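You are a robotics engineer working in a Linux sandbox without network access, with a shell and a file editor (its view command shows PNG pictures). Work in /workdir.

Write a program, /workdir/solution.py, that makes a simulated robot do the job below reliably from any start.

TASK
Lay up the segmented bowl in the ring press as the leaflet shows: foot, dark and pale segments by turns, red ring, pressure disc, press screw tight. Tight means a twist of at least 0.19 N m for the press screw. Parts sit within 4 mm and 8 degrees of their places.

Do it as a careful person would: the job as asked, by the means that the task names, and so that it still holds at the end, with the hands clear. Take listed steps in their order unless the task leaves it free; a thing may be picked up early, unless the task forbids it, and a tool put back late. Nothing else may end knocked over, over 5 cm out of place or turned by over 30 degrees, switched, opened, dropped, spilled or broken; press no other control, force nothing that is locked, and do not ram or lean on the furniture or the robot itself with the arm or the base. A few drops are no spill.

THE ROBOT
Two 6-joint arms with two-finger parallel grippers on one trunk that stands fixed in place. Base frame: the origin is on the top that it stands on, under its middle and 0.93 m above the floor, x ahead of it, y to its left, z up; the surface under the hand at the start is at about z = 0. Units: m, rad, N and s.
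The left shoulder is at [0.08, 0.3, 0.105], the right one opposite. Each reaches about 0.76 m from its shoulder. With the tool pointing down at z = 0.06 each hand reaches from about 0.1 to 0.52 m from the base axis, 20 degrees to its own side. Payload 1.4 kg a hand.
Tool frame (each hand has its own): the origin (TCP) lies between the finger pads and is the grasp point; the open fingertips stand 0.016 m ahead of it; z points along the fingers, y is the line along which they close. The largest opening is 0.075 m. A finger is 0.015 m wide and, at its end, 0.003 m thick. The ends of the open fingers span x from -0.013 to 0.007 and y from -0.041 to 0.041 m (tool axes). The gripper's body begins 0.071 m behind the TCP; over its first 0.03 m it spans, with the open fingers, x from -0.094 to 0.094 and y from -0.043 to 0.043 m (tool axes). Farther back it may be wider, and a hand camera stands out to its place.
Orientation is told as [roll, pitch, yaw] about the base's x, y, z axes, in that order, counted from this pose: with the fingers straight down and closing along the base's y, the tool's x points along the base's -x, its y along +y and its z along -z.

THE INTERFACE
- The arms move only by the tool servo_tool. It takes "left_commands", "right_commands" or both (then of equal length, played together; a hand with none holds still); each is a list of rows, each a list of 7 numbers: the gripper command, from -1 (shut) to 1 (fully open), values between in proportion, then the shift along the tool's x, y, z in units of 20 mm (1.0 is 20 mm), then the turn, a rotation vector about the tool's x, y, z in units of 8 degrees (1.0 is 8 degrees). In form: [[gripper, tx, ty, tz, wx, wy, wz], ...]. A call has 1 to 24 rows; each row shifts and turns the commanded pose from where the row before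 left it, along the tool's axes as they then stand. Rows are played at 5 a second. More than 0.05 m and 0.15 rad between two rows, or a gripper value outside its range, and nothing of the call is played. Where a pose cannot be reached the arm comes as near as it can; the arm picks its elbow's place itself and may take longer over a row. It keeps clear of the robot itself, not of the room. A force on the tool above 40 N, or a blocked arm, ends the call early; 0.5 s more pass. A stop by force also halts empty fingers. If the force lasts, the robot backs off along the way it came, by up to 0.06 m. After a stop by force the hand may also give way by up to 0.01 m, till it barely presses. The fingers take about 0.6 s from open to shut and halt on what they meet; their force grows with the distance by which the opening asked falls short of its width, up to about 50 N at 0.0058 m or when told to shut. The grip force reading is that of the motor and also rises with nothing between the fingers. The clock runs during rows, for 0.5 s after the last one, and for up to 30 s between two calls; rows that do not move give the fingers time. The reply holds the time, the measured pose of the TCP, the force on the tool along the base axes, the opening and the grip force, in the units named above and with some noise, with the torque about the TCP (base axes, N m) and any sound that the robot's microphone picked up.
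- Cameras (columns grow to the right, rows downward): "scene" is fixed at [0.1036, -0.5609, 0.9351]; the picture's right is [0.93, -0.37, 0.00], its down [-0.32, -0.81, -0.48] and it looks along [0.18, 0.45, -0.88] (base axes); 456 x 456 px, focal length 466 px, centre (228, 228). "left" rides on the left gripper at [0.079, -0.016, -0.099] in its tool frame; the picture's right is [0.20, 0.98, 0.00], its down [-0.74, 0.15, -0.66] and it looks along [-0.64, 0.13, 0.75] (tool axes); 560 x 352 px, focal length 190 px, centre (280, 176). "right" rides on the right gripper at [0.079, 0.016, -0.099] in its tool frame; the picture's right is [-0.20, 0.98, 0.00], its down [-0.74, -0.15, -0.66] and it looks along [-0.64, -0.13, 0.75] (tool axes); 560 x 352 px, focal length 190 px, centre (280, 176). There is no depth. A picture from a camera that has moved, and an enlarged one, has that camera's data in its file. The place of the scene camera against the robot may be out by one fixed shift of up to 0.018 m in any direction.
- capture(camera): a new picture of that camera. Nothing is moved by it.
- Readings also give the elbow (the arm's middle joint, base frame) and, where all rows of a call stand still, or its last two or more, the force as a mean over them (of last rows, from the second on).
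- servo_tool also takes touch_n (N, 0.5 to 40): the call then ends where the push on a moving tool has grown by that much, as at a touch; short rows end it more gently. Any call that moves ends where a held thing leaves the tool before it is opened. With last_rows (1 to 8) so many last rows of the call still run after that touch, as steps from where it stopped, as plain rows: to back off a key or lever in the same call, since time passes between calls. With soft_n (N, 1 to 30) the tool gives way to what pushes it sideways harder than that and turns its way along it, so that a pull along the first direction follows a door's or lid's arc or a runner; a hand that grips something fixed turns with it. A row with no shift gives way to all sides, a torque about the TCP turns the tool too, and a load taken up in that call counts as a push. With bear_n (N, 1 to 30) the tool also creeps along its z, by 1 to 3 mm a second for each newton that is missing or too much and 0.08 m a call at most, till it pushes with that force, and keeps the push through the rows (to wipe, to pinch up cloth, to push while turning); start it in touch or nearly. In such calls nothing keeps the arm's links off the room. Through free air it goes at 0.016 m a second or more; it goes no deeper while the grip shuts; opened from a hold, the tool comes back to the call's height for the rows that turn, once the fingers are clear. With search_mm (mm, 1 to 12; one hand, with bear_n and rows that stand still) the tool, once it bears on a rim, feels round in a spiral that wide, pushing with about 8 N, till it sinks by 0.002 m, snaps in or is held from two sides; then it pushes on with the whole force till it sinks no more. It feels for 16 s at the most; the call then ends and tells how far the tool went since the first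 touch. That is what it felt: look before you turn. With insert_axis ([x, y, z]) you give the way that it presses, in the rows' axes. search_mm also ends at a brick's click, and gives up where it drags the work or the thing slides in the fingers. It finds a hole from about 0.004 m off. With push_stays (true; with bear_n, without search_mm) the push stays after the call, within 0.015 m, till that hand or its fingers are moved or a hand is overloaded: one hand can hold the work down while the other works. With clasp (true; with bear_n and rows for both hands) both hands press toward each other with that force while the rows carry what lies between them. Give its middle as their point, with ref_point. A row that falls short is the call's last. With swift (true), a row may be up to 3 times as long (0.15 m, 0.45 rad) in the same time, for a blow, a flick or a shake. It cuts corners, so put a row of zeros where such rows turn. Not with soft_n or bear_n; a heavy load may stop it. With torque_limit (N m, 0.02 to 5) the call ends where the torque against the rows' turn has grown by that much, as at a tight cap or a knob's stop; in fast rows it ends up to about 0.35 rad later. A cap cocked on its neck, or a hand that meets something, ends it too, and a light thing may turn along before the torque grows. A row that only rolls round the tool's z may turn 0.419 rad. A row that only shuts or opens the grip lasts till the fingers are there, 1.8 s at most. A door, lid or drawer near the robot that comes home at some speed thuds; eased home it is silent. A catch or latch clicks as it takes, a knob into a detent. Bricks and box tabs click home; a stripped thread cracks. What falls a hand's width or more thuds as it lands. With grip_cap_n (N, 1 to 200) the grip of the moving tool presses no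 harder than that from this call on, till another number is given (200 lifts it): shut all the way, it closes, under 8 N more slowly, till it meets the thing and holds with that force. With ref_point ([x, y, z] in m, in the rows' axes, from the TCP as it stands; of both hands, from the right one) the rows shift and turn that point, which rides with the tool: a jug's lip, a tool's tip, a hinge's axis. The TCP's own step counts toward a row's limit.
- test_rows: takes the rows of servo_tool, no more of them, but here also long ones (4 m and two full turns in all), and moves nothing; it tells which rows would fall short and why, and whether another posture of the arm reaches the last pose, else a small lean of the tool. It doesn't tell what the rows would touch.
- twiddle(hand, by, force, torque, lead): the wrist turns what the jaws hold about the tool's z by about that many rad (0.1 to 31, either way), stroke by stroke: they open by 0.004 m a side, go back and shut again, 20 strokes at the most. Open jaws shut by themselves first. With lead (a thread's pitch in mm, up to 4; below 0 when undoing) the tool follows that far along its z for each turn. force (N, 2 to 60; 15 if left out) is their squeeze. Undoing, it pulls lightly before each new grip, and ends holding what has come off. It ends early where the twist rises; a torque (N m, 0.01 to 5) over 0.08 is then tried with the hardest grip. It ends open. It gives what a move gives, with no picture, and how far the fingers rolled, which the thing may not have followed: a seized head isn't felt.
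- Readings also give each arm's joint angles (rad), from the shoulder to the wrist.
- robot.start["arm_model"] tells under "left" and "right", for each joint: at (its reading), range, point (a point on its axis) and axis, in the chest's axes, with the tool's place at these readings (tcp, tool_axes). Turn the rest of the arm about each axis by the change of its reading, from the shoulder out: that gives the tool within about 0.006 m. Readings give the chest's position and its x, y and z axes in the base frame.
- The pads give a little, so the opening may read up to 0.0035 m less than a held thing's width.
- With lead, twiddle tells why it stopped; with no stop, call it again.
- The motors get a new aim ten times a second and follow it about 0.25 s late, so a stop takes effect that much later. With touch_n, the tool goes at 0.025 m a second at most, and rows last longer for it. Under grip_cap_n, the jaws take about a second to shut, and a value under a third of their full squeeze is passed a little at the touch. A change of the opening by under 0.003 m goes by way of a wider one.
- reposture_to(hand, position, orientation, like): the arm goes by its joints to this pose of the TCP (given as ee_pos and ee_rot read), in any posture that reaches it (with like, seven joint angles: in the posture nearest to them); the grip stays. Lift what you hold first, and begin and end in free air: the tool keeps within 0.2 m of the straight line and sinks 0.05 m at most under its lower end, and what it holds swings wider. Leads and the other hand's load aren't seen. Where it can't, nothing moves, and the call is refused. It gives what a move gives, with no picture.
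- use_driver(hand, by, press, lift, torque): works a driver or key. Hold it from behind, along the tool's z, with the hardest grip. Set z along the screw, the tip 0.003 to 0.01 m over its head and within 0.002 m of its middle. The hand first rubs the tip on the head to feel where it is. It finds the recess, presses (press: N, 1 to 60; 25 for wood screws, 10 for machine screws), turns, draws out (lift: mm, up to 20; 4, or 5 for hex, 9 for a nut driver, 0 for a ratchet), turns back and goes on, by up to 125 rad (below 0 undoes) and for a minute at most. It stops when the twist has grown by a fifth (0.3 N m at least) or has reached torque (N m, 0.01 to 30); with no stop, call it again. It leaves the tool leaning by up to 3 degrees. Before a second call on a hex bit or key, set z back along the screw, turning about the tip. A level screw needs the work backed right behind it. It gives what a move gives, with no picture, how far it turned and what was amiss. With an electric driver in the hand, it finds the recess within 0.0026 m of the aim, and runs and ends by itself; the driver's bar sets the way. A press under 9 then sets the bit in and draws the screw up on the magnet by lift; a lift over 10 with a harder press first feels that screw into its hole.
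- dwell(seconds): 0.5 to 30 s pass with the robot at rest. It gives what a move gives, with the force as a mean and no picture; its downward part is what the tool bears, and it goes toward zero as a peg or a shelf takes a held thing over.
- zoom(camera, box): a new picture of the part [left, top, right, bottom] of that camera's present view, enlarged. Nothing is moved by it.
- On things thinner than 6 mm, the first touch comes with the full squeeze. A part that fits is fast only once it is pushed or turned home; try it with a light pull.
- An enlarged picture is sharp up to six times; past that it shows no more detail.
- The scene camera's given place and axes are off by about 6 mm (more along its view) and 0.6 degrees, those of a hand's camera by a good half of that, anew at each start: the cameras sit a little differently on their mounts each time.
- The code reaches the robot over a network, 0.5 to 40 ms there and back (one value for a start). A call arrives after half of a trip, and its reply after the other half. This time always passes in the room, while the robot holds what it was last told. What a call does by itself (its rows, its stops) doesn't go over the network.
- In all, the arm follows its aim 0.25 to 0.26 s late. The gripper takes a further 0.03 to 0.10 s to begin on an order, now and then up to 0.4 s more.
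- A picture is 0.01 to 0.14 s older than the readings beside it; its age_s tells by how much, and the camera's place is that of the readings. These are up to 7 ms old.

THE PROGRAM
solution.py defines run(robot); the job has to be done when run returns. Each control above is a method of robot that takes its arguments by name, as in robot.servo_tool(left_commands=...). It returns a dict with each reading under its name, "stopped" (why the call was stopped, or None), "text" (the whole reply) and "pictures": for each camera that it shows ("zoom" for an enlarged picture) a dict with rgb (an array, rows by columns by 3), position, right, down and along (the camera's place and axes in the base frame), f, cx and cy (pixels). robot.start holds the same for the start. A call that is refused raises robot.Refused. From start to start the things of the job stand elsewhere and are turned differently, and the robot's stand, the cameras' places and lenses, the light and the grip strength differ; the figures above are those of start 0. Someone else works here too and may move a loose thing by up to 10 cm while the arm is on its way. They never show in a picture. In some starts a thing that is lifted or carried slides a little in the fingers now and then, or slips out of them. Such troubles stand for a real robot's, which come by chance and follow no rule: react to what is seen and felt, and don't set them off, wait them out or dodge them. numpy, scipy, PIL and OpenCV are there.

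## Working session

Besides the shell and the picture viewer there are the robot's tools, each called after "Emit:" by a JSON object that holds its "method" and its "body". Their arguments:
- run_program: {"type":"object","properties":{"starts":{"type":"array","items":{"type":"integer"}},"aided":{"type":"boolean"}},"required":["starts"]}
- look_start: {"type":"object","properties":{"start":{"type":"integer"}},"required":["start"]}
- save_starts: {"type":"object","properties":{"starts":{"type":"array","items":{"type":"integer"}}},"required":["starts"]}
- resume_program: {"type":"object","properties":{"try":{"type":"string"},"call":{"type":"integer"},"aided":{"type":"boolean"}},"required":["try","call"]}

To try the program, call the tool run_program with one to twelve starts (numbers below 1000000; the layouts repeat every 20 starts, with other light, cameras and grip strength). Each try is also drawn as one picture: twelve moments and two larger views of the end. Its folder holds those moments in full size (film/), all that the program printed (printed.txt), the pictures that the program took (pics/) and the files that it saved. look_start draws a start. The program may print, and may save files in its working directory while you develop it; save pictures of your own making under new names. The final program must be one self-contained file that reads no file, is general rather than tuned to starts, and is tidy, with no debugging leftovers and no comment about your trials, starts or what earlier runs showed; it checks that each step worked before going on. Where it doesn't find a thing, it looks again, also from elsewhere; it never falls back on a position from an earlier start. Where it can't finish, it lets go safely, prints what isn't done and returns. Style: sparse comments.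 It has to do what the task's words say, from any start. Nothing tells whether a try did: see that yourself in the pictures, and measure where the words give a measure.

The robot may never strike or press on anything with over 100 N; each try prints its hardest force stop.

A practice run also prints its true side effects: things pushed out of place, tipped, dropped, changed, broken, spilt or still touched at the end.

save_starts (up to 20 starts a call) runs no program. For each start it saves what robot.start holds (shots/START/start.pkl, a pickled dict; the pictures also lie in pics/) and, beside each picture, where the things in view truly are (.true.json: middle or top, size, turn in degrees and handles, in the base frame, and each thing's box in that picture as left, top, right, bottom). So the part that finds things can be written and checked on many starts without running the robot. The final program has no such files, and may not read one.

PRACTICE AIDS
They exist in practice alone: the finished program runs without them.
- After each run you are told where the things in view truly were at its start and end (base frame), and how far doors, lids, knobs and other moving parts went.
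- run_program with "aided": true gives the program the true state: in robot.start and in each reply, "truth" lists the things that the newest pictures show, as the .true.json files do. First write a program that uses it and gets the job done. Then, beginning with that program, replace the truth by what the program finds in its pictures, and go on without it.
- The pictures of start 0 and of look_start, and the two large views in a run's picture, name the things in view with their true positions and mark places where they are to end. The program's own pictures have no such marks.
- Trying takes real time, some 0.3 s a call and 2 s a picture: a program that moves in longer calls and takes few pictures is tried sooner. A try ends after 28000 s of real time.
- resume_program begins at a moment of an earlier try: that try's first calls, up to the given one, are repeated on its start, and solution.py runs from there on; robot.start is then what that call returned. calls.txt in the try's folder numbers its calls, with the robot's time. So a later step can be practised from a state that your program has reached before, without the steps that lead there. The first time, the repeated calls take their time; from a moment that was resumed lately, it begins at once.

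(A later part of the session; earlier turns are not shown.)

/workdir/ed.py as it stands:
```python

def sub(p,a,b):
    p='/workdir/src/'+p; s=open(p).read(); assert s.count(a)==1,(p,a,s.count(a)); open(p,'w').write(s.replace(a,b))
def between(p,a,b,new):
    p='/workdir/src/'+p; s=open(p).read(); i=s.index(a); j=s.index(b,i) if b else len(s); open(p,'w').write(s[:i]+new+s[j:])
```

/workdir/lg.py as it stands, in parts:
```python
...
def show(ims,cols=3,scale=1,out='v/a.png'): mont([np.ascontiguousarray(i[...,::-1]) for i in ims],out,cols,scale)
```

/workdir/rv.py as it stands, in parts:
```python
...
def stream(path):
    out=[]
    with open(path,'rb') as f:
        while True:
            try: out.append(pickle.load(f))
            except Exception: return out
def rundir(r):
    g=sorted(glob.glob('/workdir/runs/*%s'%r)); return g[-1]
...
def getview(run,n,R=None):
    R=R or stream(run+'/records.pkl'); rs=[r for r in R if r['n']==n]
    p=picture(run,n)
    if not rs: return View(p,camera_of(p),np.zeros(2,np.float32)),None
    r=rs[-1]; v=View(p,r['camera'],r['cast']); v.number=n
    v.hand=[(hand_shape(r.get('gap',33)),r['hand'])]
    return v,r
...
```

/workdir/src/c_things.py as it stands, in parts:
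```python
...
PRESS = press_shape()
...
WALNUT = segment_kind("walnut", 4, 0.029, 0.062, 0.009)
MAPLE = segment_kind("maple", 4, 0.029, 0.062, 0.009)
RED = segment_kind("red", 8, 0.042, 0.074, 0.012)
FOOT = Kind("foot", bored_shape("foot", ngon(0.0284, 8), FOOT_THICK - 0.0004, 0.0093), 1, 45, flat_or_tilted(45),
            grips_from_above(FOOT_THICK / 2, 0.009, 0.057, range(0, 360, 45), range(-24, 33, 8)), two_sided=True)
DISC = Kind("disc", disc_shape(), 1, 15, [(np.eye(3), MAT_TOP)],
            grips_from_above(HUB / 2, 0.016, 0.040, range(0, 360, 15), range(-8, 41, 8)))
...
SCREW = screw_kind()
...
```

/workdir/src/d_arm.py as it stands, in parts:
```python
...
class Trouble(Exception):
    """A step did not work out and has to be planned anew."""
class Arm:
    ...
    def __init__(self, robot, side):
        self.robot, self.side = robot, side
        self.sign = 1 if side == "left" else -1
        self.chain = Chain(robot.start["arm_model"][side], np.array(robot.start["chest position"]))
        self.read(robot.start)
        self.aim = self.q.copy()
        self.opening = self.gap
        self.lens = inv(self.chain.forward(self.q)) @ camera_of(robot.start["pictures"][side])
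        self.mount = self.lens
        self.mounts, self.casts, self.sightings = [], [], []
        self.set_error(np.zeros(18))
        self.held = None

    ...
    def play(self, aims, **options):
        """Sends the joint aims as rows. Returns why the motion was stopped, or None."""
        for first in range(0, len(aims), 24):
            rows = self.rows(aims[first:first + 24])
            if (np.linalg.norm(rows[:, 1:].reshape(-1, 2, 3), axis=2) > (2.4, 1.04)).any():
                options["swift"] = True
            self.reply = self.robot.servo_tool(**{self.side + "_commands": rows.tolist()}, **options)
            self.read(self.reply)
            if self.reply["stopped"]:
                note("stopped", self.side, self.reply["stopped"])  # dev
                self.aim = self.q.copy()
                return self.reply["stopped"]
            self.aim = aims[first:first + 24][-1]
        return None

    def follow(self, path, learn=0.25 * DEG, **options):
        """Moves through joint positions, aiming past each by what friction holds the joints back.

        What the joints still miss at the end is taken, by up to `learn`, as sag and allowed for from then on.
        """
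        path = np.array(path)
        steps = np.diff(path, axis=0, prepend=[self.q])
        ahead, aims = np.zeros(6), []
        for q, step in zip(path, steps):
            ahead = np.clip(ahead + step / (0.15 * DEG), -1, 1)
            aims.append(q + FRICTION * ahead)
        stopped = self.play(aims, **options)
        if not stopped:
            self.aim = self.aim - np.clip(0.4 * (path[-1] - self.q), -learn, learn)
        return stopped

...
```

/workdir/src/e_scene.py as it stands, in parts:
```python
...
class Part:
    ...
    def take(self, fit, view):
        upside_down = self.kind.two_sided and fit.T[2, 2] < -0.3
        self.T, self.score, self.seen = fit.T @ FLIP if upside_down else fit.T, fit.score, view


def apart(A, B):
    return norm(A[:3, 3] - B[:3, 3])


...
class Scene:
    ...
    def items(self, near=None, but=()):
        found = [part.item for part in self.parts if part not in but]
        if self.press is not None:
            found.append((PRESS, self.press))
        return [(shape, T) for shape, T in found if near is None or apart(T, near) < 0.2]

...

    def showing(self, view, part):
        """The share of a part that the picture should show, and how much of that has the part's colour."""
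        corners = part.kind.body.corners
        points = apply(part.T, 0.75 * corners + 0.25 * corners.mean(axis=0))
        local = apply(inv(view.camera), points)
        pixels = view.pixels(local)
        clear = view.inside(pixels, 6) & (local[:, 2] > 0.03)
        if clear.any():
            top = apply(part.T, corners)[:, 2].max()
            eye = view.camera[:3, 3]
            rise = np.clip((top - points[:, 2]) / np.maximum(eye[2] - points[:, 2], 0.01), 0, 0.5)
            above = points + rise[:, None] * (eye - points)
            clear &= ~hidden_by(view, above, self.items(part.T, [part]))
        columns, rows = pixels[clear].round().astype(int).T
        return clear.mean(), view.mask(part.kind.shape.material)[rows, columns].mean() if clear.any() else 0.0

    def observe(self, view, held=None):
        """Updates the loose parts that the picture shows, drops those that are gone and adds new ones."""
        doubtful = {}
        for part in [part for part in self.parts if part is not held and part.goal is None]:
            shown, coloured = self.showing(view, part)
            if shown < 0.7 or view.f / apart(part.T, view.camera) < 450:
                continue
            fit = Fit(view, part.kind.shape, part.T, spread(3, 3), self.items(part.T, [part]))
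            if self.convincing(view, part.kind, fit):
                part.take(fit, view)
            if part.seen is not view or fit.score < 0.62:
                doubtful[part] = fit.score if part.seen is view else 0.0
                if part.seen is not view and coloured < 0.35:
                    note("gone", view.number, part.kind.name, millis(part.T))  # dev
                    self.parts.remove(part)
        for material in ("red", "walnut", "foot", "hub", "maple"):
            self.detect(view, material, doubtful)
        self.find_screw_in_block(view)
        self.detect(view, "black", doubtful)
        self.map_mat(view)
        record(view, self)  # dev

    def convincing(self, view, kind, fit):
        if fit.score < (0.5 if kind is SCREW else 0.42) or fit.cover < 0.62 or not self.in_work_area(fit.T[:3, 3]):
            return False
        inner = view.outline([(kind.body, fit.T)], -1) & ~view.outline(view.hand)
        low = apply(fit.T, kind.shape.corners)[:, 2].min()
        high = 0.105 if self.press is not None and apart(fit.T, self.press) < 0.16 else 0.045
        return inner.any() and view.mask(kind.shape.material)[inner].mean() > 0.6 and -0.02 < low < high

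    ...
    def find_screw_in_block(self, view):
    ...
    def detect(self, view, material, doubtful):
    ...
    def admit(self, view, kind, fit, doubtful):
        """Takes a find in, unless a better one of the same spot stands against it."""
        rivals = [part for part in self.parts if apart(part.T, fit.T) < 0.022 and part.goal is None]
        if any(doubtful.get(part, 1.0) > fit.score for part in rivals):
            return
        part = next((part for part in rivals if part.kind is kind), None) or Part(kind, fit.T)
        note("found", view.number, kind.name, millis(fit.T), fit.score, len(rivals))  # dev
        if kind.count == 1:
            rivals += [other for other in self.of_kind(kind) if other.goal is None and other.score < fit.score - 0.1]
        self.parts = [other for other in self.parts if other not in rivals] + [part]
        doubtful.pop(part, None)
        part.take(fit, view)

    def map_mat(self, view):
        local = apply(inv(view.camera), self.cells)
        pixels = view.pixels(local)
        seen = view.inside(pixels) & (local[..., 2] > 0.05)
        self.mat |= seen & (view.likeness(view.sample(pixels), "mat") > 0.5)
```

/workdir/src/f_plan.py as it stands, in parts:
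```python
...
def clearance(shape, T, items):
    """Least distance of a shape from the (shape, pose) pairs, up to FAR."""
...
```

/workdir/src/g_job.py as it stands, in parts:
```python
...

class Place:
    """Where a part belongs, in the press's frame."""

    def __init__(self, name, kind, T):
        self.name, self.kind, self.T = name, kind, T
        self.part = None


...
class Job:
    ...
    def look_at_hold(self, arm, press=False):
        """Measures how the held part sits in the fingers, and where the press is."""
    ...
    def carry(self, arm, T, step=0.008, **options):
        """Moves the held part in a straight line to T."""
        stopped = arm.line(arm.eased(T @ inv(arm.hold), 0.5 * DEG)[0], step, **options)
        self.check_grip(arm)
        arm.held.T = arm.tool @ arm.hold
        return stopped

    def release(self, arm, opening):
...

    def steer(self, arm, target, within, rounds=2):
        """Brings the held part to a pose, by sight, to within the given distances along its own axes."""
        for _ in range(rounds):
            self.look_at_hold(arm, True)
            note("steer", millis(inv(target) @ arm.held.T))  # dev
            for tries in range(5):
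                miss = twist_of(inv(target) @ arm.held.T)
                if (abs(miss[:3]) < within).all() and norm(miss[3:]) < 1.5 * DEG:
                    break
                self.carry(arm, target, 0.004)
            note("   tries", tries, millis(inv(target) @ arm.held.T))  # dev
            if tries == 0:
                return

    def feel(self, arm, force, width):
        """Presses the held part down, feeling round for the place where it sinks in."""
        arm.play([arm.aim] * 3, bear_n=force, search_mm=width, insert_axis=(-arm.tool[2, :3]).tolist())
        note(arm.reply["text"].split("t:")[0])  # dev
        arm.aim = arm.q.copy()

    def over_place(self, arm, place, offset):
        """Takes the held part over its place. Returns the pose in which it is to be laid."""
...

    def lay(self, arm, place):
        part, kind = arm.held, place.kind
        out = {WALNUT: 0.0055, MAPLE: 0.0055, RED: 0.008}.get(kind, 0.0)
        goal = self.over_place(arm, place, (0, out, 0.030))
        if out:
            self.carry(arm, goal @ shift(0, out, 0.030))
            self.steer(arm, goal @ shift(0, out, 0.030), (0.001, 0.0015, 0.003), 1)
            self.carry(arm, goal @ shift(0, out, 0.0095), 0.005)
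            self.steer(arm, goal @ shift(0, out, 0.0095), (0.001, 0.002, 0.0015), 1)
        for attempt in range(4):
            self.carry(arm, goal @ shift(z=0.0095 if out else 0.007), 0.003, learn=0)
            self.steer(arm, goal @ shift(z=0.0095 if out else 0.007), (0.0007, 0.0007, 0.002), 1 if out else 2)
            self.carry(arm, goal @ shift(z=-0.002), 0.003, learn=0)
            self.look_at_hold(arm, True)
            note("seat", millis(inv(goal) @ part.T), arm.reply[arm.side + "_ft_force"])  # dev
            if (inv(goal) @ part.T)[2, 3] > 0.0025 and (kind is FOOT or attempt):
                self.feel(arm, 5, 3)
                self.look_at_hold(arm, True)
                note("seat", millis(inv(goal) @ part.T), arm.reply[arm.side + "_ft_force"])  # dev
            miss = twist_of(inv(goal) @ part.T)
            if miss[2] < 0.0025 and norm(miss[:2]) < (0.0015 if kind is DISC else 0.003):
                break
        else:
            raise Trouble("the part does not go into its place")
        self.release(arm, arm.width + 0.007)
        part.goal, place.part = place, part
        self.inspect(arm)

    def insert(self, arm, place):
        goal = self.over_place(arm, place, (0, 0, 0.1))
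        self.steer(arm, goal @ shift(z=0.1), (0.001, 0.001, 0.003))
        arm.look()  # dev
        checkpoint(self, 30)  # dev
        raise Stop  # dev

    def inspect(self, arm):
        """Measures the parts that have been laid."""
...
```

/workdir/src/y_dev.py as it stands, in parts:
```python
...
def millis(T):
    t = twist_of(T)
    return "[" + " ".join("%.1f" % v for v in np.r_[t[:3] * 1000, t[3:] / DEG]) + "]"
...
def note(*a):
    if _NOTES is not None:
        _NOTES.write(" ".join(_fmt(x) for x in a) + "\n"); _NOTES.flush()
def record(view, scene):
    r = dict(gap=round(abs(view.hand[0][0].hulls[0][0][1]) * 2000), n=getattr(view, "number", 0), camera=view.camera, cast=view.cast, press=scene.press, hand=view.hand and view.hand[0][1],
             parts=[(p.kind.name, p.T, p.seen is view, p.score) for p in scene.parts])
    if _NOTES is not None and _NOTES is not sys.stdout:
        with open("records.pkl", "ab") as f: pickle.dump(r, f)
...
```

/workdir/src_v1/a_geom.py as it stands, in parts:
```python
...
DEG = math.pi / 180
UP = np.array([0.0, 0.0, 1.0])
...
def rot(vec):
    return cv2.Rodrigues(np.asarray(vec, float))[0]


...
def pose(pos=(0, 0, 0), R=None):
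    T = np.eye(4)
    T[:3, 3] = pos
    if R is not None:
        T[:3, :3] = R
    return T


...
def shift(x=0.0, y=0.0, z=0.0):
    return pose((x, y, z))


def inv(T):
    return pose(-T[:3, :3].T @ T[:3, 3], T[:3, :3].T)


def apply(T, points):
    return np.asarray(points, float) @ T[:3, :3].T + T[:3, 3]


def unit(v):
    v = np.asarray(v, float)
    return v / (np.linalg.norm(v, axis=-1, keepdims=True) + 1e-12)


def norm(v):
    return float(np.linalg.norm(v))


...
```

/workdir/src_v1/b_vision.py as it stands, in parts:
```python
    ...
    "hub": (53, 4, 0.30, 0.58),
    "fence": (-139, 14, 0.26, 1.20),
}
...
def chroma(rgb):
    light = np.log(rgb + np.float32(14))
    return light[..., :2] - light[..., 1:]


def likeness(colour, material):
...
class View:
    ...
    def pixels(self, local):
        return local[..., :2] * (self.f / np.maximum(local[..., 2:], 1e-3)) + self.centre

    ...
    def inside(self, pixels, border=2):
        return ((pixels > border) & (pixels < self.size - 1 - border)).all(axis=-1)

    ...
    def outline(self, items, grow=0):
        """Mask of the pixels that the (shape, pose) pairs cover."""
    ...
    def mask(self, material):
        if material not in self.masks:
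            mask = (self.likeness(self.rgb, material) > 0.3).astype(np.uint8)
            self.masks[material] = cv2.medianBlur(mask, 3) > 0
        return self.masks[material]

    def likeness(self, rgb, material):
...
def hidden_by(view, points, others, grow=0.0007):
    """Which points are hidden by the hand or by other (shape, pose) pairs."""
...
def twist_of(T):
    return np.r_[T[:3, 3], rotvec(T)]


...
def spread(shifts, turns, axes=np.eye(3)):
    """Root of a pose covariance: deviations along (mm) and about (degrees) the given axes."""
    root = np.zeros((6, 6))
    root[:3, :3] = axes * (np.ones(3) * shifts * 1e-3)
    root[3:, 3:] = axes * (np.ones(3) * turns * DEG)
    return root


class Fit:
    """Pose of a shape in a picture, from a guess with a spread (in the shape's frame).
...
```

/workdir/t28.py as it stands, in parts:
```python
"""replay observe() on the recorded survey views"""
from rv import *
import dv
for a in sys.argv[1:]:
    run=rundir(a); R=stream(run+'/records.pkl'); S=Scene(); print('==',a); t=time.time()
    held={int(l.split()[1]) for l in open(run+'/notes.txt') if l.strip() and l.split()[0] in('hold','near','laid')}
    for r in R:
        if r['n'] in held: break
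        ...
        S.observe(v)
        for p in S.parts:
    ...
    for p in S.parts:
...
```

```bash
cd /workdir; python - <<'E'
from ed import *
between('e_scene.py','    def showing(self','    def convincing','''    def showing(self, view, part):
        """The share of a part that the picture should show."""
        corners = part.kind.body.corners
        points = apply(part.T, 0.75 * corners + 0.25 * corners.mean(axis=0))
        local = apply(inv(view.camera), points)
        clear = view.inside(view.pixels(local), 6) & (local[:, 2] > 0.03)
        if clear.any():
            top = apply(part.T, corners)[:, 2].max()
            eye = view.camera[:3, 3]
            rise = np.clip((top - points[:, 2]) / np.maximum(eye[2] - points[:, 2], 0.01), 0, 0.5)
            clear &= ~hidden_by(view, points + rise[:, None] * (eye - points), self.items(part.T, [part]))
        return clear.mean()

    def is_gone(self, view, part):
        """Whether the part's place shows little of its colour that other parts do not account for."""
        own = view.outline([(part.kind.body, part.T)]) & ~view.outline(view.hand)
        others = view.outline([other.item for other in self.parts if other.seen is view or other.goal], 2)
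        return (view.mask(part.kind.shape.material) & own & ~others).sum() < 0.3 * own.sum()

    def observe(self, view, held=None):
        """Updates the loose parts that the picture shows, drops those that are gone and adds new ones."""
        doubtful = {}
        for part in [part for part in self.parts if part is not held and part.goal is None]:
            if view.f / apart(part.T, view.camera) < 450 or self.showing(view, part) < 0.7:
                continue
            fit = Fit(view, part.kind.shape, part.T, spread(3, 3), self.items(part.T, [part]))
            if self.convincing(view, part.kind, fit):
                part.take(fit, view)
            if part.seen is not view or fit.score < 0.62:
                doubtful[part] = fit.score if part.seen is view else 0.0
        for material in ("red", "walnut", "foot", "hub", "maple"):
            self.detect(view, material, doubtful)
        self.find_screw_in_block(view)
        self.detect(view, "black", doubtful)
        for part in doubtful:
            if part in self.parts and part.seen is not view and self.is_gone(view, part):
                note("gone", view.number, part.kind.name, millis(part.T))  # dev
                self.parts.remove(part)
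        self.map_mat(view)
        record(view, self)  # dev

''')
sub('e_scene.py','''        inner = view.outline([(kind.body, fit.T)], -1) & ~view.outline(view.hand)
''','''        hand = view.outline(view.hand)
        inner = view.outline([(kind.body, fit.T)], -1) & ~hand
        if kind is DISC:
            plate = view.rgb[view.outline([(kind.shape, fit.T)], -1) & ~hand & ~inner]
            if not len(plate) or np.median(view.likeness(plate, "pale")) < 0.3:
                return False
''')
sub('e_scene.py','''        rivals = [part for part in self.parts if apart(part.T, fit.T) < 0.022 and part.goal is None]
''','''        rivals = [part for part in self.parts if part.goal is None and (
            apart(part.T, fit.T) < 0.022 or clearance(kind.body, fit.T, [(part.kind.body, part.T)]) < -0.008)]
''')
sub('e_scene.py','''        if any(doubtful.get(part, 1.0) > fit.score for part in rivals):''','''        if any(doubtful.get(part, 1.0 if part.seen is view else part.score - 0.05) > fit.score for part in rivals):''')
sub('b_vision.py','''    "fence":''','''    "pale": (55, 14, 0.08, 0.28),
    "fence":''')
E
cat > t29.py <<'E'
from rv import *
for a in ('015_start0','015_start3','015_start4','015_start5'):
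    run=rundir(a); R=stream(run+'/records.pkl')
    for r in R:
        for nm,T,seen,sc in r['parts']:
            if nm=='disc' and seen:
                v,_=getview(run,r['n'],R); m=v.outline([(DISC.shape,T)],-1)&~v.outline([(DISC.body,T)]+v.hand)
                c=np.median(chroma(v.rgb[m])-v.cast,axis=0); print(a,r['n'],'%.2f'%sc,'hue %.0f sat %.2f'%(math.atan2(c[1],c[0])/DEG,norm(c)),np.median(v.likeness(v.rgb[m],'pale')))
E
python t29.py; python t28.py 015_start0 015_start5 015_start4 015_start3| grep -E "odd|==|foot'"
```

```text
015_start0 48 0.59 hue 59 sat 0.13 0.9797181
015_start3 38 0.63 hue 57 sat 0.13 0.99265146
015_start3 41 0.47 hue 45 sat 0.16 0.8187983
015_start4 41 0.61 hue 59 sat 0.13 0.9632131
015_start4 59 0.62 hue 57 sat 0.13 0.9932181
015_start4 60 0.63 hue 57 sat 0.13 0.9915838
015_start4 64 0.56 hue 43 sat 0.19 0.7562164
015_start5 38 0.68 hue 56 sat 0.13 0.9963457
015_start5 50 0.62 hue 56 sat 0.13 0.9972743
015_start5 58 0.62 hue 55 sat 0.13 0.9974874
015_start5 59 0.61 hue 55 sat 0.13 0.99668646
015_start5 60 0.59 hue 55 sat 0.13 0.9968796
015_start5 61 0.60 hue 55 sat 0.13 0.99651515
015_start5 62 0.59 hue 55 sat 0.13 0.9973879
015_start5 64 0.62 hue 55 sat 0.13 0.99799937
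015_start5 65 0.65 hue 55 sat 0.13 0.99767184
015_start5 66 0.64 hue 56 sat 0.13 0.9954359
015_start5 67 0.65 hue 55 sat 0.14 0.99711746
015_start5 68 0.64 hue 56 sat 0.13 0.99683654
015_start5 78 0.63 hue 57 sat 0.14 0.9959212
015_start5 79 0.59 hue 57 sat 0.14 0.99512196
015_start5 80 0.57 hue 55 sat 0.13 0.9973247
015_start5 86 0.63 hue 54 sat 0.13 0.9941367
015_start5 88 0.63 hue 54 sat 0.13 0.9963971
015_start5 98 0.57 hue 54 sat 0.13 0.99626374
015_start5 101 0.52 hue 53 sat 0.13 0.99223775
== 015_start0
{'foot': 1, 'walnut': 5, 'maple': 4, 'red': 8, 'disc': 1, 'block': 1, 'screw': 1} 6.704782962799072
  odd red [ 342.6 -418.8    9.5    0.4   -3.6 -147.4] 0.78 42 nearest (0.241, -0.431, 0.013) 109
  odd walnut [186.7  85.2  34.   25.4 -24.2  76.1] 0.59 45 nearest (0.188, 0.055, 0.013) 37
  odd walnut [177.9  50.9  14.7   0.2   1.4 102.6] 0.75 48 nearest (0.188, 0.055, 0.013) 6
== 015_start5
{'foot': 1, 'walnut': 4, 'maple': 4, 'red': 8, 'disc': 1, 'block': 1, 'screw': 1} 25.428666830062866
  odd maple [200.5  40.9  23.9 -35.4 -21.5  60.9] 0.60 108 nearest (0.194, 0.053, 0.019) 20
== 015_start4
{'foot': 1, 'walnut': 4, 'maple': 4, 'red': 8, 'disc': 2, 'block': 1, 'screw': 1} 10.442572832107544
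  odd red [ 387.3 -422.7   15.7    1.1   -1.9  -42.9] 0.87 49 nearest (0.251, -0.412, 0.013) 141
== 015_start3
{'foot': 1, 'walnut': 4, 'maple': 4, 'red': 8, 'disc': 1, 'block': 1, 'screw': 1} 4.929083347320557
  odd red [ 165.9 -257.5   32.6   -0.3   87.6   34.8] 0.61 38 nearest (0.18, -0.243, 0.017) 22
  odd red [ 159.5 -434.1   27.6  117.1  -30.5 -118.2] 0.54 44 nearest (0.169, -0.449, 0.013) 22
```

```bash
cd /workdir; python - <<'E'
from ed import *
sub('b_vision.py','"pale": (55, 14, 0.08, 0.28)','"pale": (56, 5, 0.09, 0.17)')
sub('e_scene.py','(0.5 if kind is SCREW else 0.42)','(0.48 if kind in (DISC, SCREW) else 0.42)')
sub('d_arm.py','''                self.aim = self.q.copy()
                return self.reply["stopped"]
            self.aim = aims[first:first + 24][-1]
''','''            if self.reply["stopped"] or "bear_n" in options:
                self.aim, self.sag_known = self.q.copy(), False
                return self.reply["stopped"]
            self.aim = aims[first:first + 24][-1]
''')
sub('d_arm.py','''                note("stopped", self.side, self.reply["stopped"])  # dev
''','''                note("stopped", self.side, self.reply["stopped"])  # dev
''')
sub('d_arm.py','''            if self.reply["stopped"]:
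                note(''','''            if self.reply["stopped"]:  # dev
                note(''')
sub('d_arm.py','''        if not stopped:
            self.aim = self.aim - np.clip(0.4 * (path[-1] - self.q), -learn, learn)
''','''        if learn and not stopped:
            miss = path[-1] - self.q
            self.aim = self.aim - (np.clip(0.4 * miss, -learn, learn) if self.sag_known else 0.8 * miss)
            self.sag_known = True
''')
sub('d_arm.py','''        self.aim = self.q.copy()
        self.opening''','''        self.aim, self.sag_known = self.q.copy(), False
        self.opening''')
sub('g_job.py','''        note(arm.reply["text"].split("t:")[0])  # dev
        arm.aim = arm.q.copy()
''','''        note(arm.reply["text"][:600].replace("\\n", " | "))  # dev
''')
between('g_job.py','    def lay(self','    def insert','''    def lower_foot(self, arm, goal, attempt):
        """Tilted, the near side of the foot's bore dips beside the bush and is then pushed up to it."""
        away = unit(np.r_[goal[:2, 3] - arm.chain.base[:2], 0])

        def at(out, up, tilt):
            return pose(goal[:3, 3] + away * out + UP * up, rot(np.cross(away, UP) * tilt * DEG) @ goal[:3, :3])

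        self.carry(arm, at(-0.0027, 0.008, 6))
        self.steer(arm, at(-0.0027, 0.008, 6), (0.0007, 0.0007, 0.0015))
        for stage in ((-0.0027, 0.0025, 6), (0.004, 0.0015, 6), (0.001, -0.002, 0)):
            self.carry(arm, at(*stage), 0.002, learn=0)
            note("   nest", millis(inv(at(0, 0, 0)) @ arm.held.T), away @ (arm.held.T - goal)[:3, 3] * 1000)  # dev

    def lower_segment(self, arm, goal, attempt):
        """A segment comes in from outside, above the fence or pin, so that it wedges in between its neighbours."""
        out = SEGMENT_WAY_IN[arm.held.kind]
        if not attempt:
            self.carry(arm, goal @ shift(0, out, 0.030))
            self.steer(arm, goal @ shift(0, out, 0.030), (0.001, 0.0015, 0.003), 1)
        self.carry(arm, goal @ shift(0, out, 0.0095), 0.005)
        self.steer(arm, goal @ shift(0, out, 0.0095), (0.001, 0.002, 0.0015), 1)
        inward = -0.001 * attempt
        self.carry(arm, goal @ shift(0, inward, 0.0095), 0.003, learn=0)
        self.steer(arm, goal @ shift(0, inward, 0.0095), (0.001, 0.0008, 0.002), 1, learn=0)
        self.carry(arm, goal @ shift(0, inward, -0.002), 0.003, learn=0)

    def lower_disc(self, arm, goal, attempt):
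        self.carry(arm, goal @ shift(z=0.004))
        self.steer(arm, goal @ shift(z=0.004), (0.0006, 0.0006, 0.0015))
        self.carry(arm, goal @ shift(z=-0.001), 0.003, learn=0)

    def lay(self, arm, place):
        part, kind = arm.held, place.kind
        goal = self.over_place(arm, place, (0, SEGMENT_WAY_IN.get(kind, 0.0), 0.030))
        lower = {FOOT: self.lower_foot, DISC: self.lower_disc}.get(kind, self.lower_segment)
        for attempt in range(5):
            lower(arm, goal, attempt)
            self.look_at_hold(arm, True)
            miss = twist_of(inv(goal) @ part.T)
            note("seat", millis(inv(goal) @ part.T), arm.reply[arm.side + "_ft_force"])  # dev
            if miss[2] < 0.0025 and norm(miss[:2]) < (0.0012 + 0.0003 * attempt if kind is DISC else 0.003):
                break
            self.carry(arm, shift(z=0.0095 - miss[2]) @ part.T, 0.004)
        else:
            raise Trouble("the part does not go into its place")
        self.release(arm, arm.width + 0.007)
        part.goal, place.part = place, part
        self.inspect(arm)

''')
sub('g_job.py','def steer(self, arm, target, within, rounds=2):','def steer(self, arm, target, within, rounds=2, **options):')
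sub('g_job.py','self.carry(arm, target, 0.004)\n','self.carry(arm, target, 0.004, **options)\n')
sub('g_job.py','class Place:','''SEGMENT_WAY_IN = {WALNUT: 0.0055, MAPLE: 0.0055, RED: 0.008}


class Place:''')
E
python build.py
```

```text
1897 lines
```

Emit:
{"method": "run_program", "body": {"starts": [0,3,4,5], "aided": true}}

```text
start 0: the program ran to its end; ended at 642 s after 940 calls; force stops 0; side effects: none; picture: runs/016_start0/film.png
truly, at the start (base frame, m): eight-sided bowl foot middle [0.443, 0.14, 0.018], turned 93.0 degrees; walnut bowl segment middle [0.188, 0.055, 0.013], turned 101.0 degrees; maple bowl segment middle [0.265, 0.23, 0.025], turned -90.0 degrees; walnut bowl segment middle [0.227, 0.344, 0.025], turned -139.0 degrees; maple bowl segment middle [0.29, 0.141, 0.025], turned -2.0 degrees; walnut bowl segment middle [0.335, 0.23, 0.025], turned -90.0 degrees; maple bowl segment middle [0.335, 0.315, 0.025], turned -90.0 degrees; walnut bowl segment middle [0.405, 0.236, 0.025], turned -90.0 degrees; maple bowl segment middle [0.43, 0.311, 0.025], turned 93.0 degrees; red bowl segment middle [0.178, -0.149, 0.013], turned 22.0 degrees; red bowl segment middle [0.269, -0.239, 0.025], turned 123.0 degrees; red bowl segment middle [0.182, -0.294, 0.013], turned 44.0 degrees; red bowl segment middle [0.241, -0.431, 0.013], turned 62.0 degrees; red bowl segment middle [0.358, -0.152, 0.025], turned 0.0 degrees; red bowl segment middle [0.358, -0.217, 0.025], turned 0.0 degrees; red bowl segment middle [0.358, -0.282, 0.025], turned 0.0 degrees
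truly, at the end (base frame, m): eight-sided bowl foot middle [0.36, -0.01, 0.048], turned 0.0 degrees; walnut bowl segment middle [0.361, 0.036, 0.055], turned 0.0 degrees; maple bowl segment middle [0.393, 0.022, 0.055], turned -46.0 degrees; walnut bowl segment middle [0.406, -0.01, 0.055], turned -90.0 degrees; maple bowl segment middle [0.391, -0.042, 0.055], turned -135.0 degrees; walnut bowl segment middle [0.359, -0.055, 0.055], turned 179.0 degrees; maple bowl segment middle [0.327, -0.042, 0.055], turned 135.0 degrees; walnut bowl segment middle [0.314, -0.01, 0.055], turned 90.0 degrees; maple bowl segment middle [0.328, 0.022, 0.055], turned 45.0 degrees; red bowl segment middle [0.414, 0.01, 0.08], turned -68.0 degrees; red bowl segment middle [0.411, -0.034, 0.08], turned -113.0 degrees; red bowl segment middle [0.182, -0.294, 0.013], turned 44.0 degrees; red bowl segment middle [0.336, -0.063, 0.08], turned 157.0 degrees; red bowl segment middle [0.337, 0.044, 0.08], turned 23.0 degrees; red bowl segment middle [0.382, 0.04, 0.08], turned -23.0 degrees; red bowl segment middle [0.306, -0.031, 0.08], turned 112.0 degrees

start 3: the program ran to its end; ended at 238 s after 359 calls; force stops 0; side effects: none; picture: runs/016_start3/film.png
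truly, at the start (base frame, m): eight-sided bowl foot middle [0.41, 0.047, 0.018], turned -90.0 degrees; walnut bowl segment middle [0.211, 0.028, 0.025], turned -62.0 degrees; maple bowl segment middle [0.171, 0.137, 0.013], turned -75.0 degrees; walnut bowl segment middle [0.199, 0.22, 0.02], turned -82.0 degrees; maple bowl segment middle [0.335, 0.045, 0.025], turned -90.0 degrees; walnut bowl segment middle [0.339, 0.111, 0.025], turned 172.0 degrees; maple bowl segment middle [0.333, 0.263, 0.025], turned -161.0 degrees; walnut bowl segment middle [0.405, 0.136, 0.025], turned -90.0 degrees; maple bowl segment middle [0.405, 0.22, 0.025], turned -90.0 degrees; red bowl segment middle [0.265, -0.317, 0.025], turned 0.0 degrees; red bowl segment middle [0.28, -0.418, 0.025], turned -55.0 degrees; red bowl segment middle [0.169, -0.449, 0.013], turned 82.0 degrees; red bowl segment middle [0.358, -0.252, 0.025], turned 0.0 degrees; red bowl segment middle [0.358, -0.317, 0.025], turned 0.0 degrees; red bowl segment middle [0.358, -0.382, 0.025], turned 0.0 degrees; red bowl segment middle [0.32, -0.505, 0.019], turned -31.0 degrees
truly, at the end (base frame, m): eight-sided bowl foot middle [0.36, -0.11, 0.048], turned -135.0 degrees; walnut bowl segment middle [0.406, -0.111, 0.055], turned -91.0 degrees; maple bowl segment middle [0.392, -0.143, 0.055], turned -135.0 degrees; walnut bowl segment middle [0.2, 0.22, 0.02], turned -84.0 degrees; maple bowl segment middle [0.327, -0.141, 0.055], turned 135.0 degrees; walnut bowl segment middle [0.315, -0.109, 0.055], turned 90.0 degrees; maple bowl segment middle [0.333, 0.263, 0.025], turned -161.0 degrees; walnut bowl segment middle [0.36, -0.155, 0.055], turned 180.0 degrees; maple bowl segment middle [0.393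, -0.078, 0.055], turned -46.0 degrees; red bowl segment middle [0.18, -0.243, 0.017], turned -163.0 degrees; red bowl segment middle [0.265, -0.317, 0.025], turned 0.0 degrees; red bowl segment middle [0.28, -0.418, 0.025], turned -55.0 degrees; red bowl segment middle [0.169, -0.449, 0.013], turned 82.0 degrees; red bowl segment middle [0.358, -0.252, 0.025], turned 0.0 degrees; red bowl segment middle [0.358, -0.317, 0.025], turned 0.0 degrees; red bowl segment middle [0.358, -0.382, 0.025], turned 0.0 degrees

start 4: the program crashed; ended at 314 s after 411 calls; force stops 0; side effects: bowl low1 is still touched; picture: runs/016_start4/film.png
truly, at the start (base frame, m): eight-sided bowl foot middle [0.436, 0.15, 0.018], turned 94.0 degrees; walnut bowl segment middle [0.191, 0.165, 0.018], turned -42.0 degrees; maple bowl segment middle [0.179, 0.249, 0.017], turned -77.0 degrees; walnut bowl segment middle [0.216, 0.392, 0.017], turned -2.0 degrees; maple bowl segment middle [0.352, 0.159, 0.025], turned 2.0 degrees; walnut bowl segment middle [0.337, 0.238, 0.025], turned 86.0 degrees; maple bowl segment middle [0.34, 0.379, 0.021], turned -68.0 degrees; walnut bowl segment middle [0.405, 0.236, 0.025], turned -90.0 degrees; maple bowl segment middle [0.443, 0.365, 0.025], turned -102.0 degrees; red bowl segment middle [0.254, -0.162, 0.025], turned -167.0 degrees; red bowl segment middle [0.265, -0.217, 0.025], turned 0.0 degrees; red bowl segment middle [0.183, -0.353, 0.016], turned -5.0 degrees; red bowl segment middle [0.251, -0.412, 0.013], turned 155.0 degrees; red bowl segment middle [0.338, -0.154, 0.025], turned 155.0 degrees; red bowl segment middle [0.358, -0.217, 0.025], turned 0.0 degrees; red bowl segment middle [0.344, -0.283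, 0.025], turned 169.0 degrees
truly, at the end (base frame, m): eight-sided bowl foot middle [0.36, -0.01, 0.048], turned 46.0 degrees; walnut bowl segment middle [0.406, -0.009, 0.055], turned -90.0 degrees; maple bowl segment middle [0.18, 0.233, 0.142], turned 170.0 degrees; walnut bowl segment middle [0.36, 0.036, 0.055], turned -180.0 degrees; maple bowl segment middle [0.391, -0.042, 0.055], turned -134.0 degrees; walnut bowl segment middle [0.314, -0.01, 0.055], turned 90.0 degrees; maple bowl segment middle [0.327, -0.042, 0.055], turned 135.0 degrees; walnut bowl segment middle [0.359, -0.055, 0.055], turned -179.0 degrees; maple bowl segment middle [0.392, 0.023, 0.055], turned -45.0 degrees; red bowl segment middle [0.254, -0.162, 0.025], turned -167.0 degrees; red bowl segment middle [0.265, -0.217, 0.025], turned 0.0 degrees; red bowl segment middle [0.183, -0.353, 0.016], turned -5.0 degrees; red bowl segment middle [0.251, -0.412, 0.013], turned 155.0 degrees; red bowl segment middle [0.338, -0.154, 0.025], turned 155.0 degrees; red bowl segment middle [0.358, -0.217, 0.025], turned 0.0 degrees; red bowl segment middle [0.344, -0.283, 0.025], turned 169.0 degrees
Traceback (most recent call last):
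  File "solution.py", line 1896, in run
    job.work()
    ~~~~~~~~^^
  File "solution.py", line 1816, in work
    if place.part is None and not self.fill(place):
                                  ~~~~~~~~~^^^^^^^
  File "solution.py", line 1783, in fill
    self.recover()
    ~~~~~~~~~~~~^^
  File "solution.py", line 1774, in recover
    self.rise(arm, 0.04)
    ~~~~~~~~~^^^^^^^^^^^
  File "solution.py", line 1456, in rise
    arm.line(arm.eased(shift(z=height) @ arm.tool, 0.5 * DEG)[0], step)
    ~~~~~~~~^^^^^^^^^^^^^^^^^^^^^^^^^^^^^^^^^^^^^^^^^^^^^^^^^^^^^^^^^^^
  File "solution.py", line 869, in line
    return self.follow(path, **options)
           ~~~~~~~~~~~^^^^^^^^^^^^^^^^^
  File "solution.py", line 854, in follow
    stopped = self.play(aims, **options)
  File "solution.py", line 833, in play
    self.reply = self.robot.servo_tool(**{self.side + "_commands": rows.tolist()}, **options)
                 ~~~~~~~~~~~~~~~~~~~~~^^^^^^^^^^^^^^^^^^^^^^^^^^^^^^^^^^^^^^^^^^^^^^^^^^^^^^^
  File "solution.py", line 1848, in call
    r = f(**k); self.count += 1; self.t = r.get("t", self.t)
Refused: row 1 steps farther than a row can; nothing moved

start 5: the program crashed; ended at 560 s after 758 calls; force stops 0; side effects: bowl screw is still touched; picture: runs/016_start5/film.png
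truly, at the start (base frame, m): eight-sided bowl foot middle [0.462, -0.057, 0.018], turned 158.0 degrees; walnut bowl segment middle [0.236, -0.04, 0.025], turned 99.0 degrees; maple bowl segment middle [0.194, 0.053, 0.019], turned -150.0 degrees; walnut bowl segment middle [0.237, 0.194, 0.017], turned 141.0 degrees; maple bowl segment middle [0.355, -0.054, 0.025], turned 144.0 degrees; walnut bowl segment middle [0.335, 0.03, 0.025], turned -90.0 degrees; maple bowl segment middle [0.335, 0.115, 0.025], turned -90.0 degrees; walnut bowl segment middle [0.405, 0.036, 0.025], turned -90.0 degrees; maple bowl segment middle [0.384, 0.213, 0.013], turned -97.0 degrees; red bowl segment middle [0.279, -0.35, 0.025], turned 161.0 degrees; red bowl segment middle [0.173, -0.373, 0.013], turned 50.0 degrees; red bowl segment middle [0.179, -0.461, 0.017], turned -127.0 degrees; red bowl segment middle [0.178, -0.589, 0.013], turned 46.0 degrees; red bowl segment middle [0.358, -0.352, 0.025], turned 0.0 degrees; red bowl segment middle [0.358, -0.417, 0.025], turned 0.0 degrees; red bowl segment middle [0.358, -0.482, 0.025], turned 0.0 degrees
truly, at the end (base frame, m): eight-sided bowl foot middle [0.36, -0.21, 0.048], turned -180.0 degrees; walnut bowl segment middle [0.314, -0.209, 0.054], turned 90.0 degrees; maple bowl segment middle [0.328, -0.178, 0.054], turned 45.0 degrees; walnut bowl segment middle [0.36, -0.164, 0.054], turned 0.0 degrees; maple bowl segment middle [0.327, -0.242, 0.054], turned 135.0 degrees; walnut bowl segment middle [0.359, -0.256, 0.054], turned 180.0 degrees; maple bowl segment middle [0.392, -0.243, 0.054], turned -135.0 degrees; walnut bowl segment middle [0.406, -0.21, 0.054], turned -90.0 degrees; red bowl segment middle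 [0.336, -0.263, 0.079], turned 158.0 degrees; red bowl segment middle [0.382, -0.264, 0.079], turned -158.0 degrees; red bowl segment middle [0.414, -0.233, 0.079], turned -113.0 degrees; red bowl segment middle [0.338, -0.156, 0.079], turned 22.0 degrees; red bowl segment middle [0.412, -0.189, 0.079], turned -68.0 degrees; red bowl segment middle [0.382, -0.157, 0.079], turned -23.0 degrees; red bowl segment middle [0.307, -0.188, 0.079], turned 67.0 degrees; pressure disc middle [0.361, -0.21, 0.102], turned -54.0 degrees
Traceback (most recent call last):
  File "solution.py", line 1896, in run
    job.work()
    ~~~~~~~~^^
  File "solution.py", line 1816, in work
    if place.part is None and not self.fill(place):
                                  ~~~~~~~~~^^^^^^^
  File "solution.py", line 1783, in fill
    self.recover()
    ~~~~~~~~~~~~^^
  File "solution.py", line 1778, in recover
    self.set_down(arm, T)
    ~~~~~~~~~~~~~^^^^^^^^
  File "solution.py", line 1646, in set_down
    self.travel_over(arm, T @ inv(arm.hold), 0.04)
                          ~~^~~~~~~~~~~~~~~
ValueError: matmul: Input operand 0 does not have enough dimensions (has 0, gufunc core with signature (n?,k),(k,m?)->(n?,m?) requires 1)
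```

```bash
cd /workdir; cat > sm.sh <<'E'
#!/bin/bash
grep -E "MOVE|TROUBLE|seat|no move|stopped|missing|blocked|^gap|PRESS MOVED|NOTE" runs/$1/notes.txt | sed -E 's/ segment at//; s/ degrees//' | cut -c1-${2:-130}
E
chmod +x sm.sh; for s in 0 3; do echo == $s; ./sm.sh 016_start$s; done
```

```text
== 0
press [352.2 -12.0 42.0 0.0 0.0 0.0] missing () 20
MOVE 55 46 foot left [435.1 134.8 16.6 -0.3 -0.6 -179.1] 44 1.96 False
seat [-0.7 0.4 4.5 -0.1 0.1 -0.1] (-2.4 2.1 1.5)
seat [-0.4 -0.5 0.3 0.3 -0.1 -0.2] (-0.8 1.8 -0.4)
MOVE 92.2 102 walnut 180 left [399.2 234.9 25.7 1.6 -1.2 -91.2] 15 1.01 False
seat [0.2 -0.0 -0.7 -1.4 -0.1 0.5] (-0.1 -1.4 4.7)
MOVE 118 129 maple 225 left [328.4 314.2 25.4 0.7 0.3 -90.4] 15 1.01 False
seat [-0.3 0.2 0.7 -0.2 -0.6 0.4] (1.5 -1 2.2)
MOVE 150 181 walnut 270 left [326.0 230.7 22.3 -0.6 0.9 -89.8] 16 1.98 False
seat [0.1 -0.7 0.6 0.4 0.2 -0.0] (-0.1 0.6 1.7)
MOVE 173 207 maple 315 right [280.7 141.3 27.1 0.3 -0.7 -2.1] 14 4.33 False
seat [1.6 -0.9 0.9 -0.3 -0.3 0.4] (1.8 1.5 1.5)
MOVE 205 259 walnut 0 right [178.8 81.3 26.3 38.7 32.9 -101.3] 15 1.77 False
TROUBLE the part is not where it was
MOVE 208 281 walnut 0 left [221.6 350.0 23.8 -1.7 -4.8 -137.3] 14 2.44 [266.6 155.9 24.2 -0.0 -0.0 -120.0]
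MOVE 230 315 walnut 0 left [262.4 158.2 24.9 0.4 -0.9 -120.7] 6 3.43 False
seat [-0.5 -0.5 0.6 -0.4 -2.0 -0.0] (-1 2.4 2.2)
MOVE 256 345 maple 45 left [258.3 228.3 23.6 -1.3 -0.9 -90.1] 5 0.984 False
seat [0.8 0.2 1.1 0.2 -0.3 0.5] (1.1 -0.6 1.7)
MOVE 277 385 walnut 90 left [178.8 81.3 26.3 38.7 32.9 -101.3] 6 3.52 False
TROUBLE the part is not where it was
MOVE 280 405 walnut 90 left [179.4 54.5 10.6 -0.3 -2.1 100.7] 15 1.5 [273.4 184.1 24.2 0.0 0.0 60.0]
MOVE 297 424 walnut 90 left [273.9 183.6 25.0 1.2 -1.0 59.7] 5 2.78 False
seat [-0.2 -0.4 -0.8 -0.1 -0.7 -0.8] (-0.9 0.3 2.8)
MOVE 324 453 maple 135 left [424.1 311.2 21.8 -0.9 -0.2 94.0] 4 1.74 False
seat [1.3 -0.4 0.2 -0.3 -3.2 -1.6] (-0.3 0.2 1.1)
MOVE 348 497 red 202.5 right [348.3 -279.4 19.0 1.2 0.1 0.7] 5 0.799 False
seat [1.5 0.6 -0.5 0.1 -0.3 -0.3] (0.9 0.2 3.8)
MOVE 375 544 red 247.5 right [230.5 -428.8 9.7 -1.2 -0.5 63.2] 15 0.786 False
seat [0.1 0.4 -1.0 0.1 -0.4 0.2] (1 0.5 3.7)
MOVE 402 590 red 292.5 right [345.3 -421.4 8.9 0.6 -0.1 -146.4] 15 0.901 False
seat [-0.3 -0.7 -0.4 -0.2 -0.2 0.3] (0.6 0.6 0.9)
MOVE 426 636 red 337.5 right [262.5 -238.4 21.2 0.1 -1.2 122.4] 16 1.3 False
seat [-0.9 -3.2 -0.3 -0.3 -0.6 0.1] (2.7 1.7 0.3)
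seat [-0.3 -3.3 -0.6 -0.6 -1.1 -0.1] (1.9 1.6 2.4)
seat [0.2 -3.6 -0.7 -1.0 0.1 0.2] (0.8 0.3 2.3)
seat [-0.0 -5.1 -0.6 -0.8 0.3 0.2] (1 0.6 1.6)
seat [-1.5 -6.2 -0.6 -0.6 0.4 0.1] (1.9 0.9 1.8)
TROUBLE the part does not go into its place
MOVE 489 724 red 337.5 right [464.1 -104.2 22.6 1.3 1.8 -149.7] 16 3.88 False
seat [-0.8 -2.9 0.2 -0.1 -0.5 0.2] (1.4 1.6 1.7)
seat [-0.9 -3.0 0.0 -0.4 -0.3 0.2] (0.3 0.6 1.4)
seat [0.0 -5.5 0.3 -0.3 -0.5 0.2] (1.9 0.5 0.7)
seat [-0.2 -5.3 0.8 -0.5 -0.7 0.1] (1.5 1.4 -0.1)
seat [-0.2 -4.4 0.1 -0.6 -0.6 -0.1] (0.6 0.3 1.1)
TROUBLE the part does not go into its place
MOVE 547 808 red 337.5 right [464.4 -105.7 23.6 1.1 0.1 -150.4] 16 5.91 False
seat [-1.8 -2.0 -0.5 -0.7 -1.7 -0.0] (0.5 0.7 1.8)
MOVE 571 849 red 22.5 right [178.8 -151.7 21.4 7.9 -4.3 17.9] 3 3.41 False
seat [0.2 -0.6 1.1 0.7 -3.0 0.3] (-1.1 0.3 1.4)
MOVE 595 879 red 67.5 right [351.5 -222.1 22.1 -0.3 -0.3 -0.6] 7 2.82 False
seat [0.4 -1.7 0.8 -1.5 -0.6 -1.1] (0.9 1.8 2.7)
MOVE 617 909 red 112.5 right [352.2 -155.6 21.4 -0.1 -0.2 -0.0] 6 1.4 False
seat [0.7 0.3 -1.1 0.1 0.2 -0.0] (0.6 1.3 2.1)
no move
== 3
press [351.4 -109.1 42.0 0.0 0.0 0.2] missing () 20
MOVE 48.3 48 foot right [401.5 46.0 17.1 -1.1 0.2 44.7] 13 2.35 False
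seat [0.5 -0.1 0.5 0.2 0.2 0.1] (-3.4 -1.1 0.4)
MOVE 71.5 77 walnut 180 left [328.8 110.8 23.7 0.2 -0.8 172.0] 16 1.72 False
TROUBLE the part is not where it was
MOVE 77.4 87 walnut 180 left [329.7 116.4 24.2 -1.7 -0.8 174.4] 17 4.23 False
TROUBLE the part is not where it was
MOVE 78.7 94 walnut 180 left [313.4 173.1 24.0 -0.8 -0.6 176.6] 16 1.56 False
seat [0.4 -0.3 -0.3 -0.5 0.2 0.8] (0.2 -2 1.8)
MOVE 101 135 maple 225 right [329.2 44.8 23.4 0.0 -1.5 -90.3] 15 1.03 False
seat [0.7 -0.7 -0.1 -0.2 -0.8 0.5] (0.5 -0.4 3.7)
MOVE 127 165 walnut 270 right [399.1 137.1 23.3 0.7 -0.7 -90.0] 18 4.58 False
seat [-1.0 -1.0 0.3 0.8 -0.1 -0.1] (-2.6 -1.7 2)
MOVE 148 201 maple 315 right [162.9 138.0 13.2 0.6 -0.2 -75.4] 15 1.16 False
seat [-0.4 -0.6 0.0 -0.1 -0.7 0.3] (-1.9 -0.1 2.7)
MOVE 171 233 walnut 0 right [203.0 28.2 29.9 -47.3 -10.7 100.3] 4 2.75 False
TROUBLE the part lies otherwise than thought
MOVE 173 245 walnut 0 left [211.7 24.6 21.9 -88.2 1.6 12.9] 22 22.5 [255.9 -6.6 31.6 -137.9 37.0 -12.7]
TROUBLE the part lies otherwise than thought
MOVE 179 278 walnut 0 left [188.1 213.3 27.7 20.9 33.9 60.0] 5 3.01 [266.6 44.1 24.2 0.0 0.0 -60.0]
TROUBLE the part lies otherwise than thought
MOVE 183 298 walnut 0 right [205.2 29.6 20.1 3.3 0.2 -61.1] 15 4.86 False
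seat [-0.0 -0.1 -0.2 0.2 -2.0 -0.3] (1.8 0.2 2.7)
MOVE 206 325 maple 45 left [395.8 223.9 24.3 0.9 0.1 -89.5] 7 2.49 False
seat [-1.4 -1.1 1.7 -0.2 0.5 -0.1] (1.4 -1.5 3.9)
no move
```

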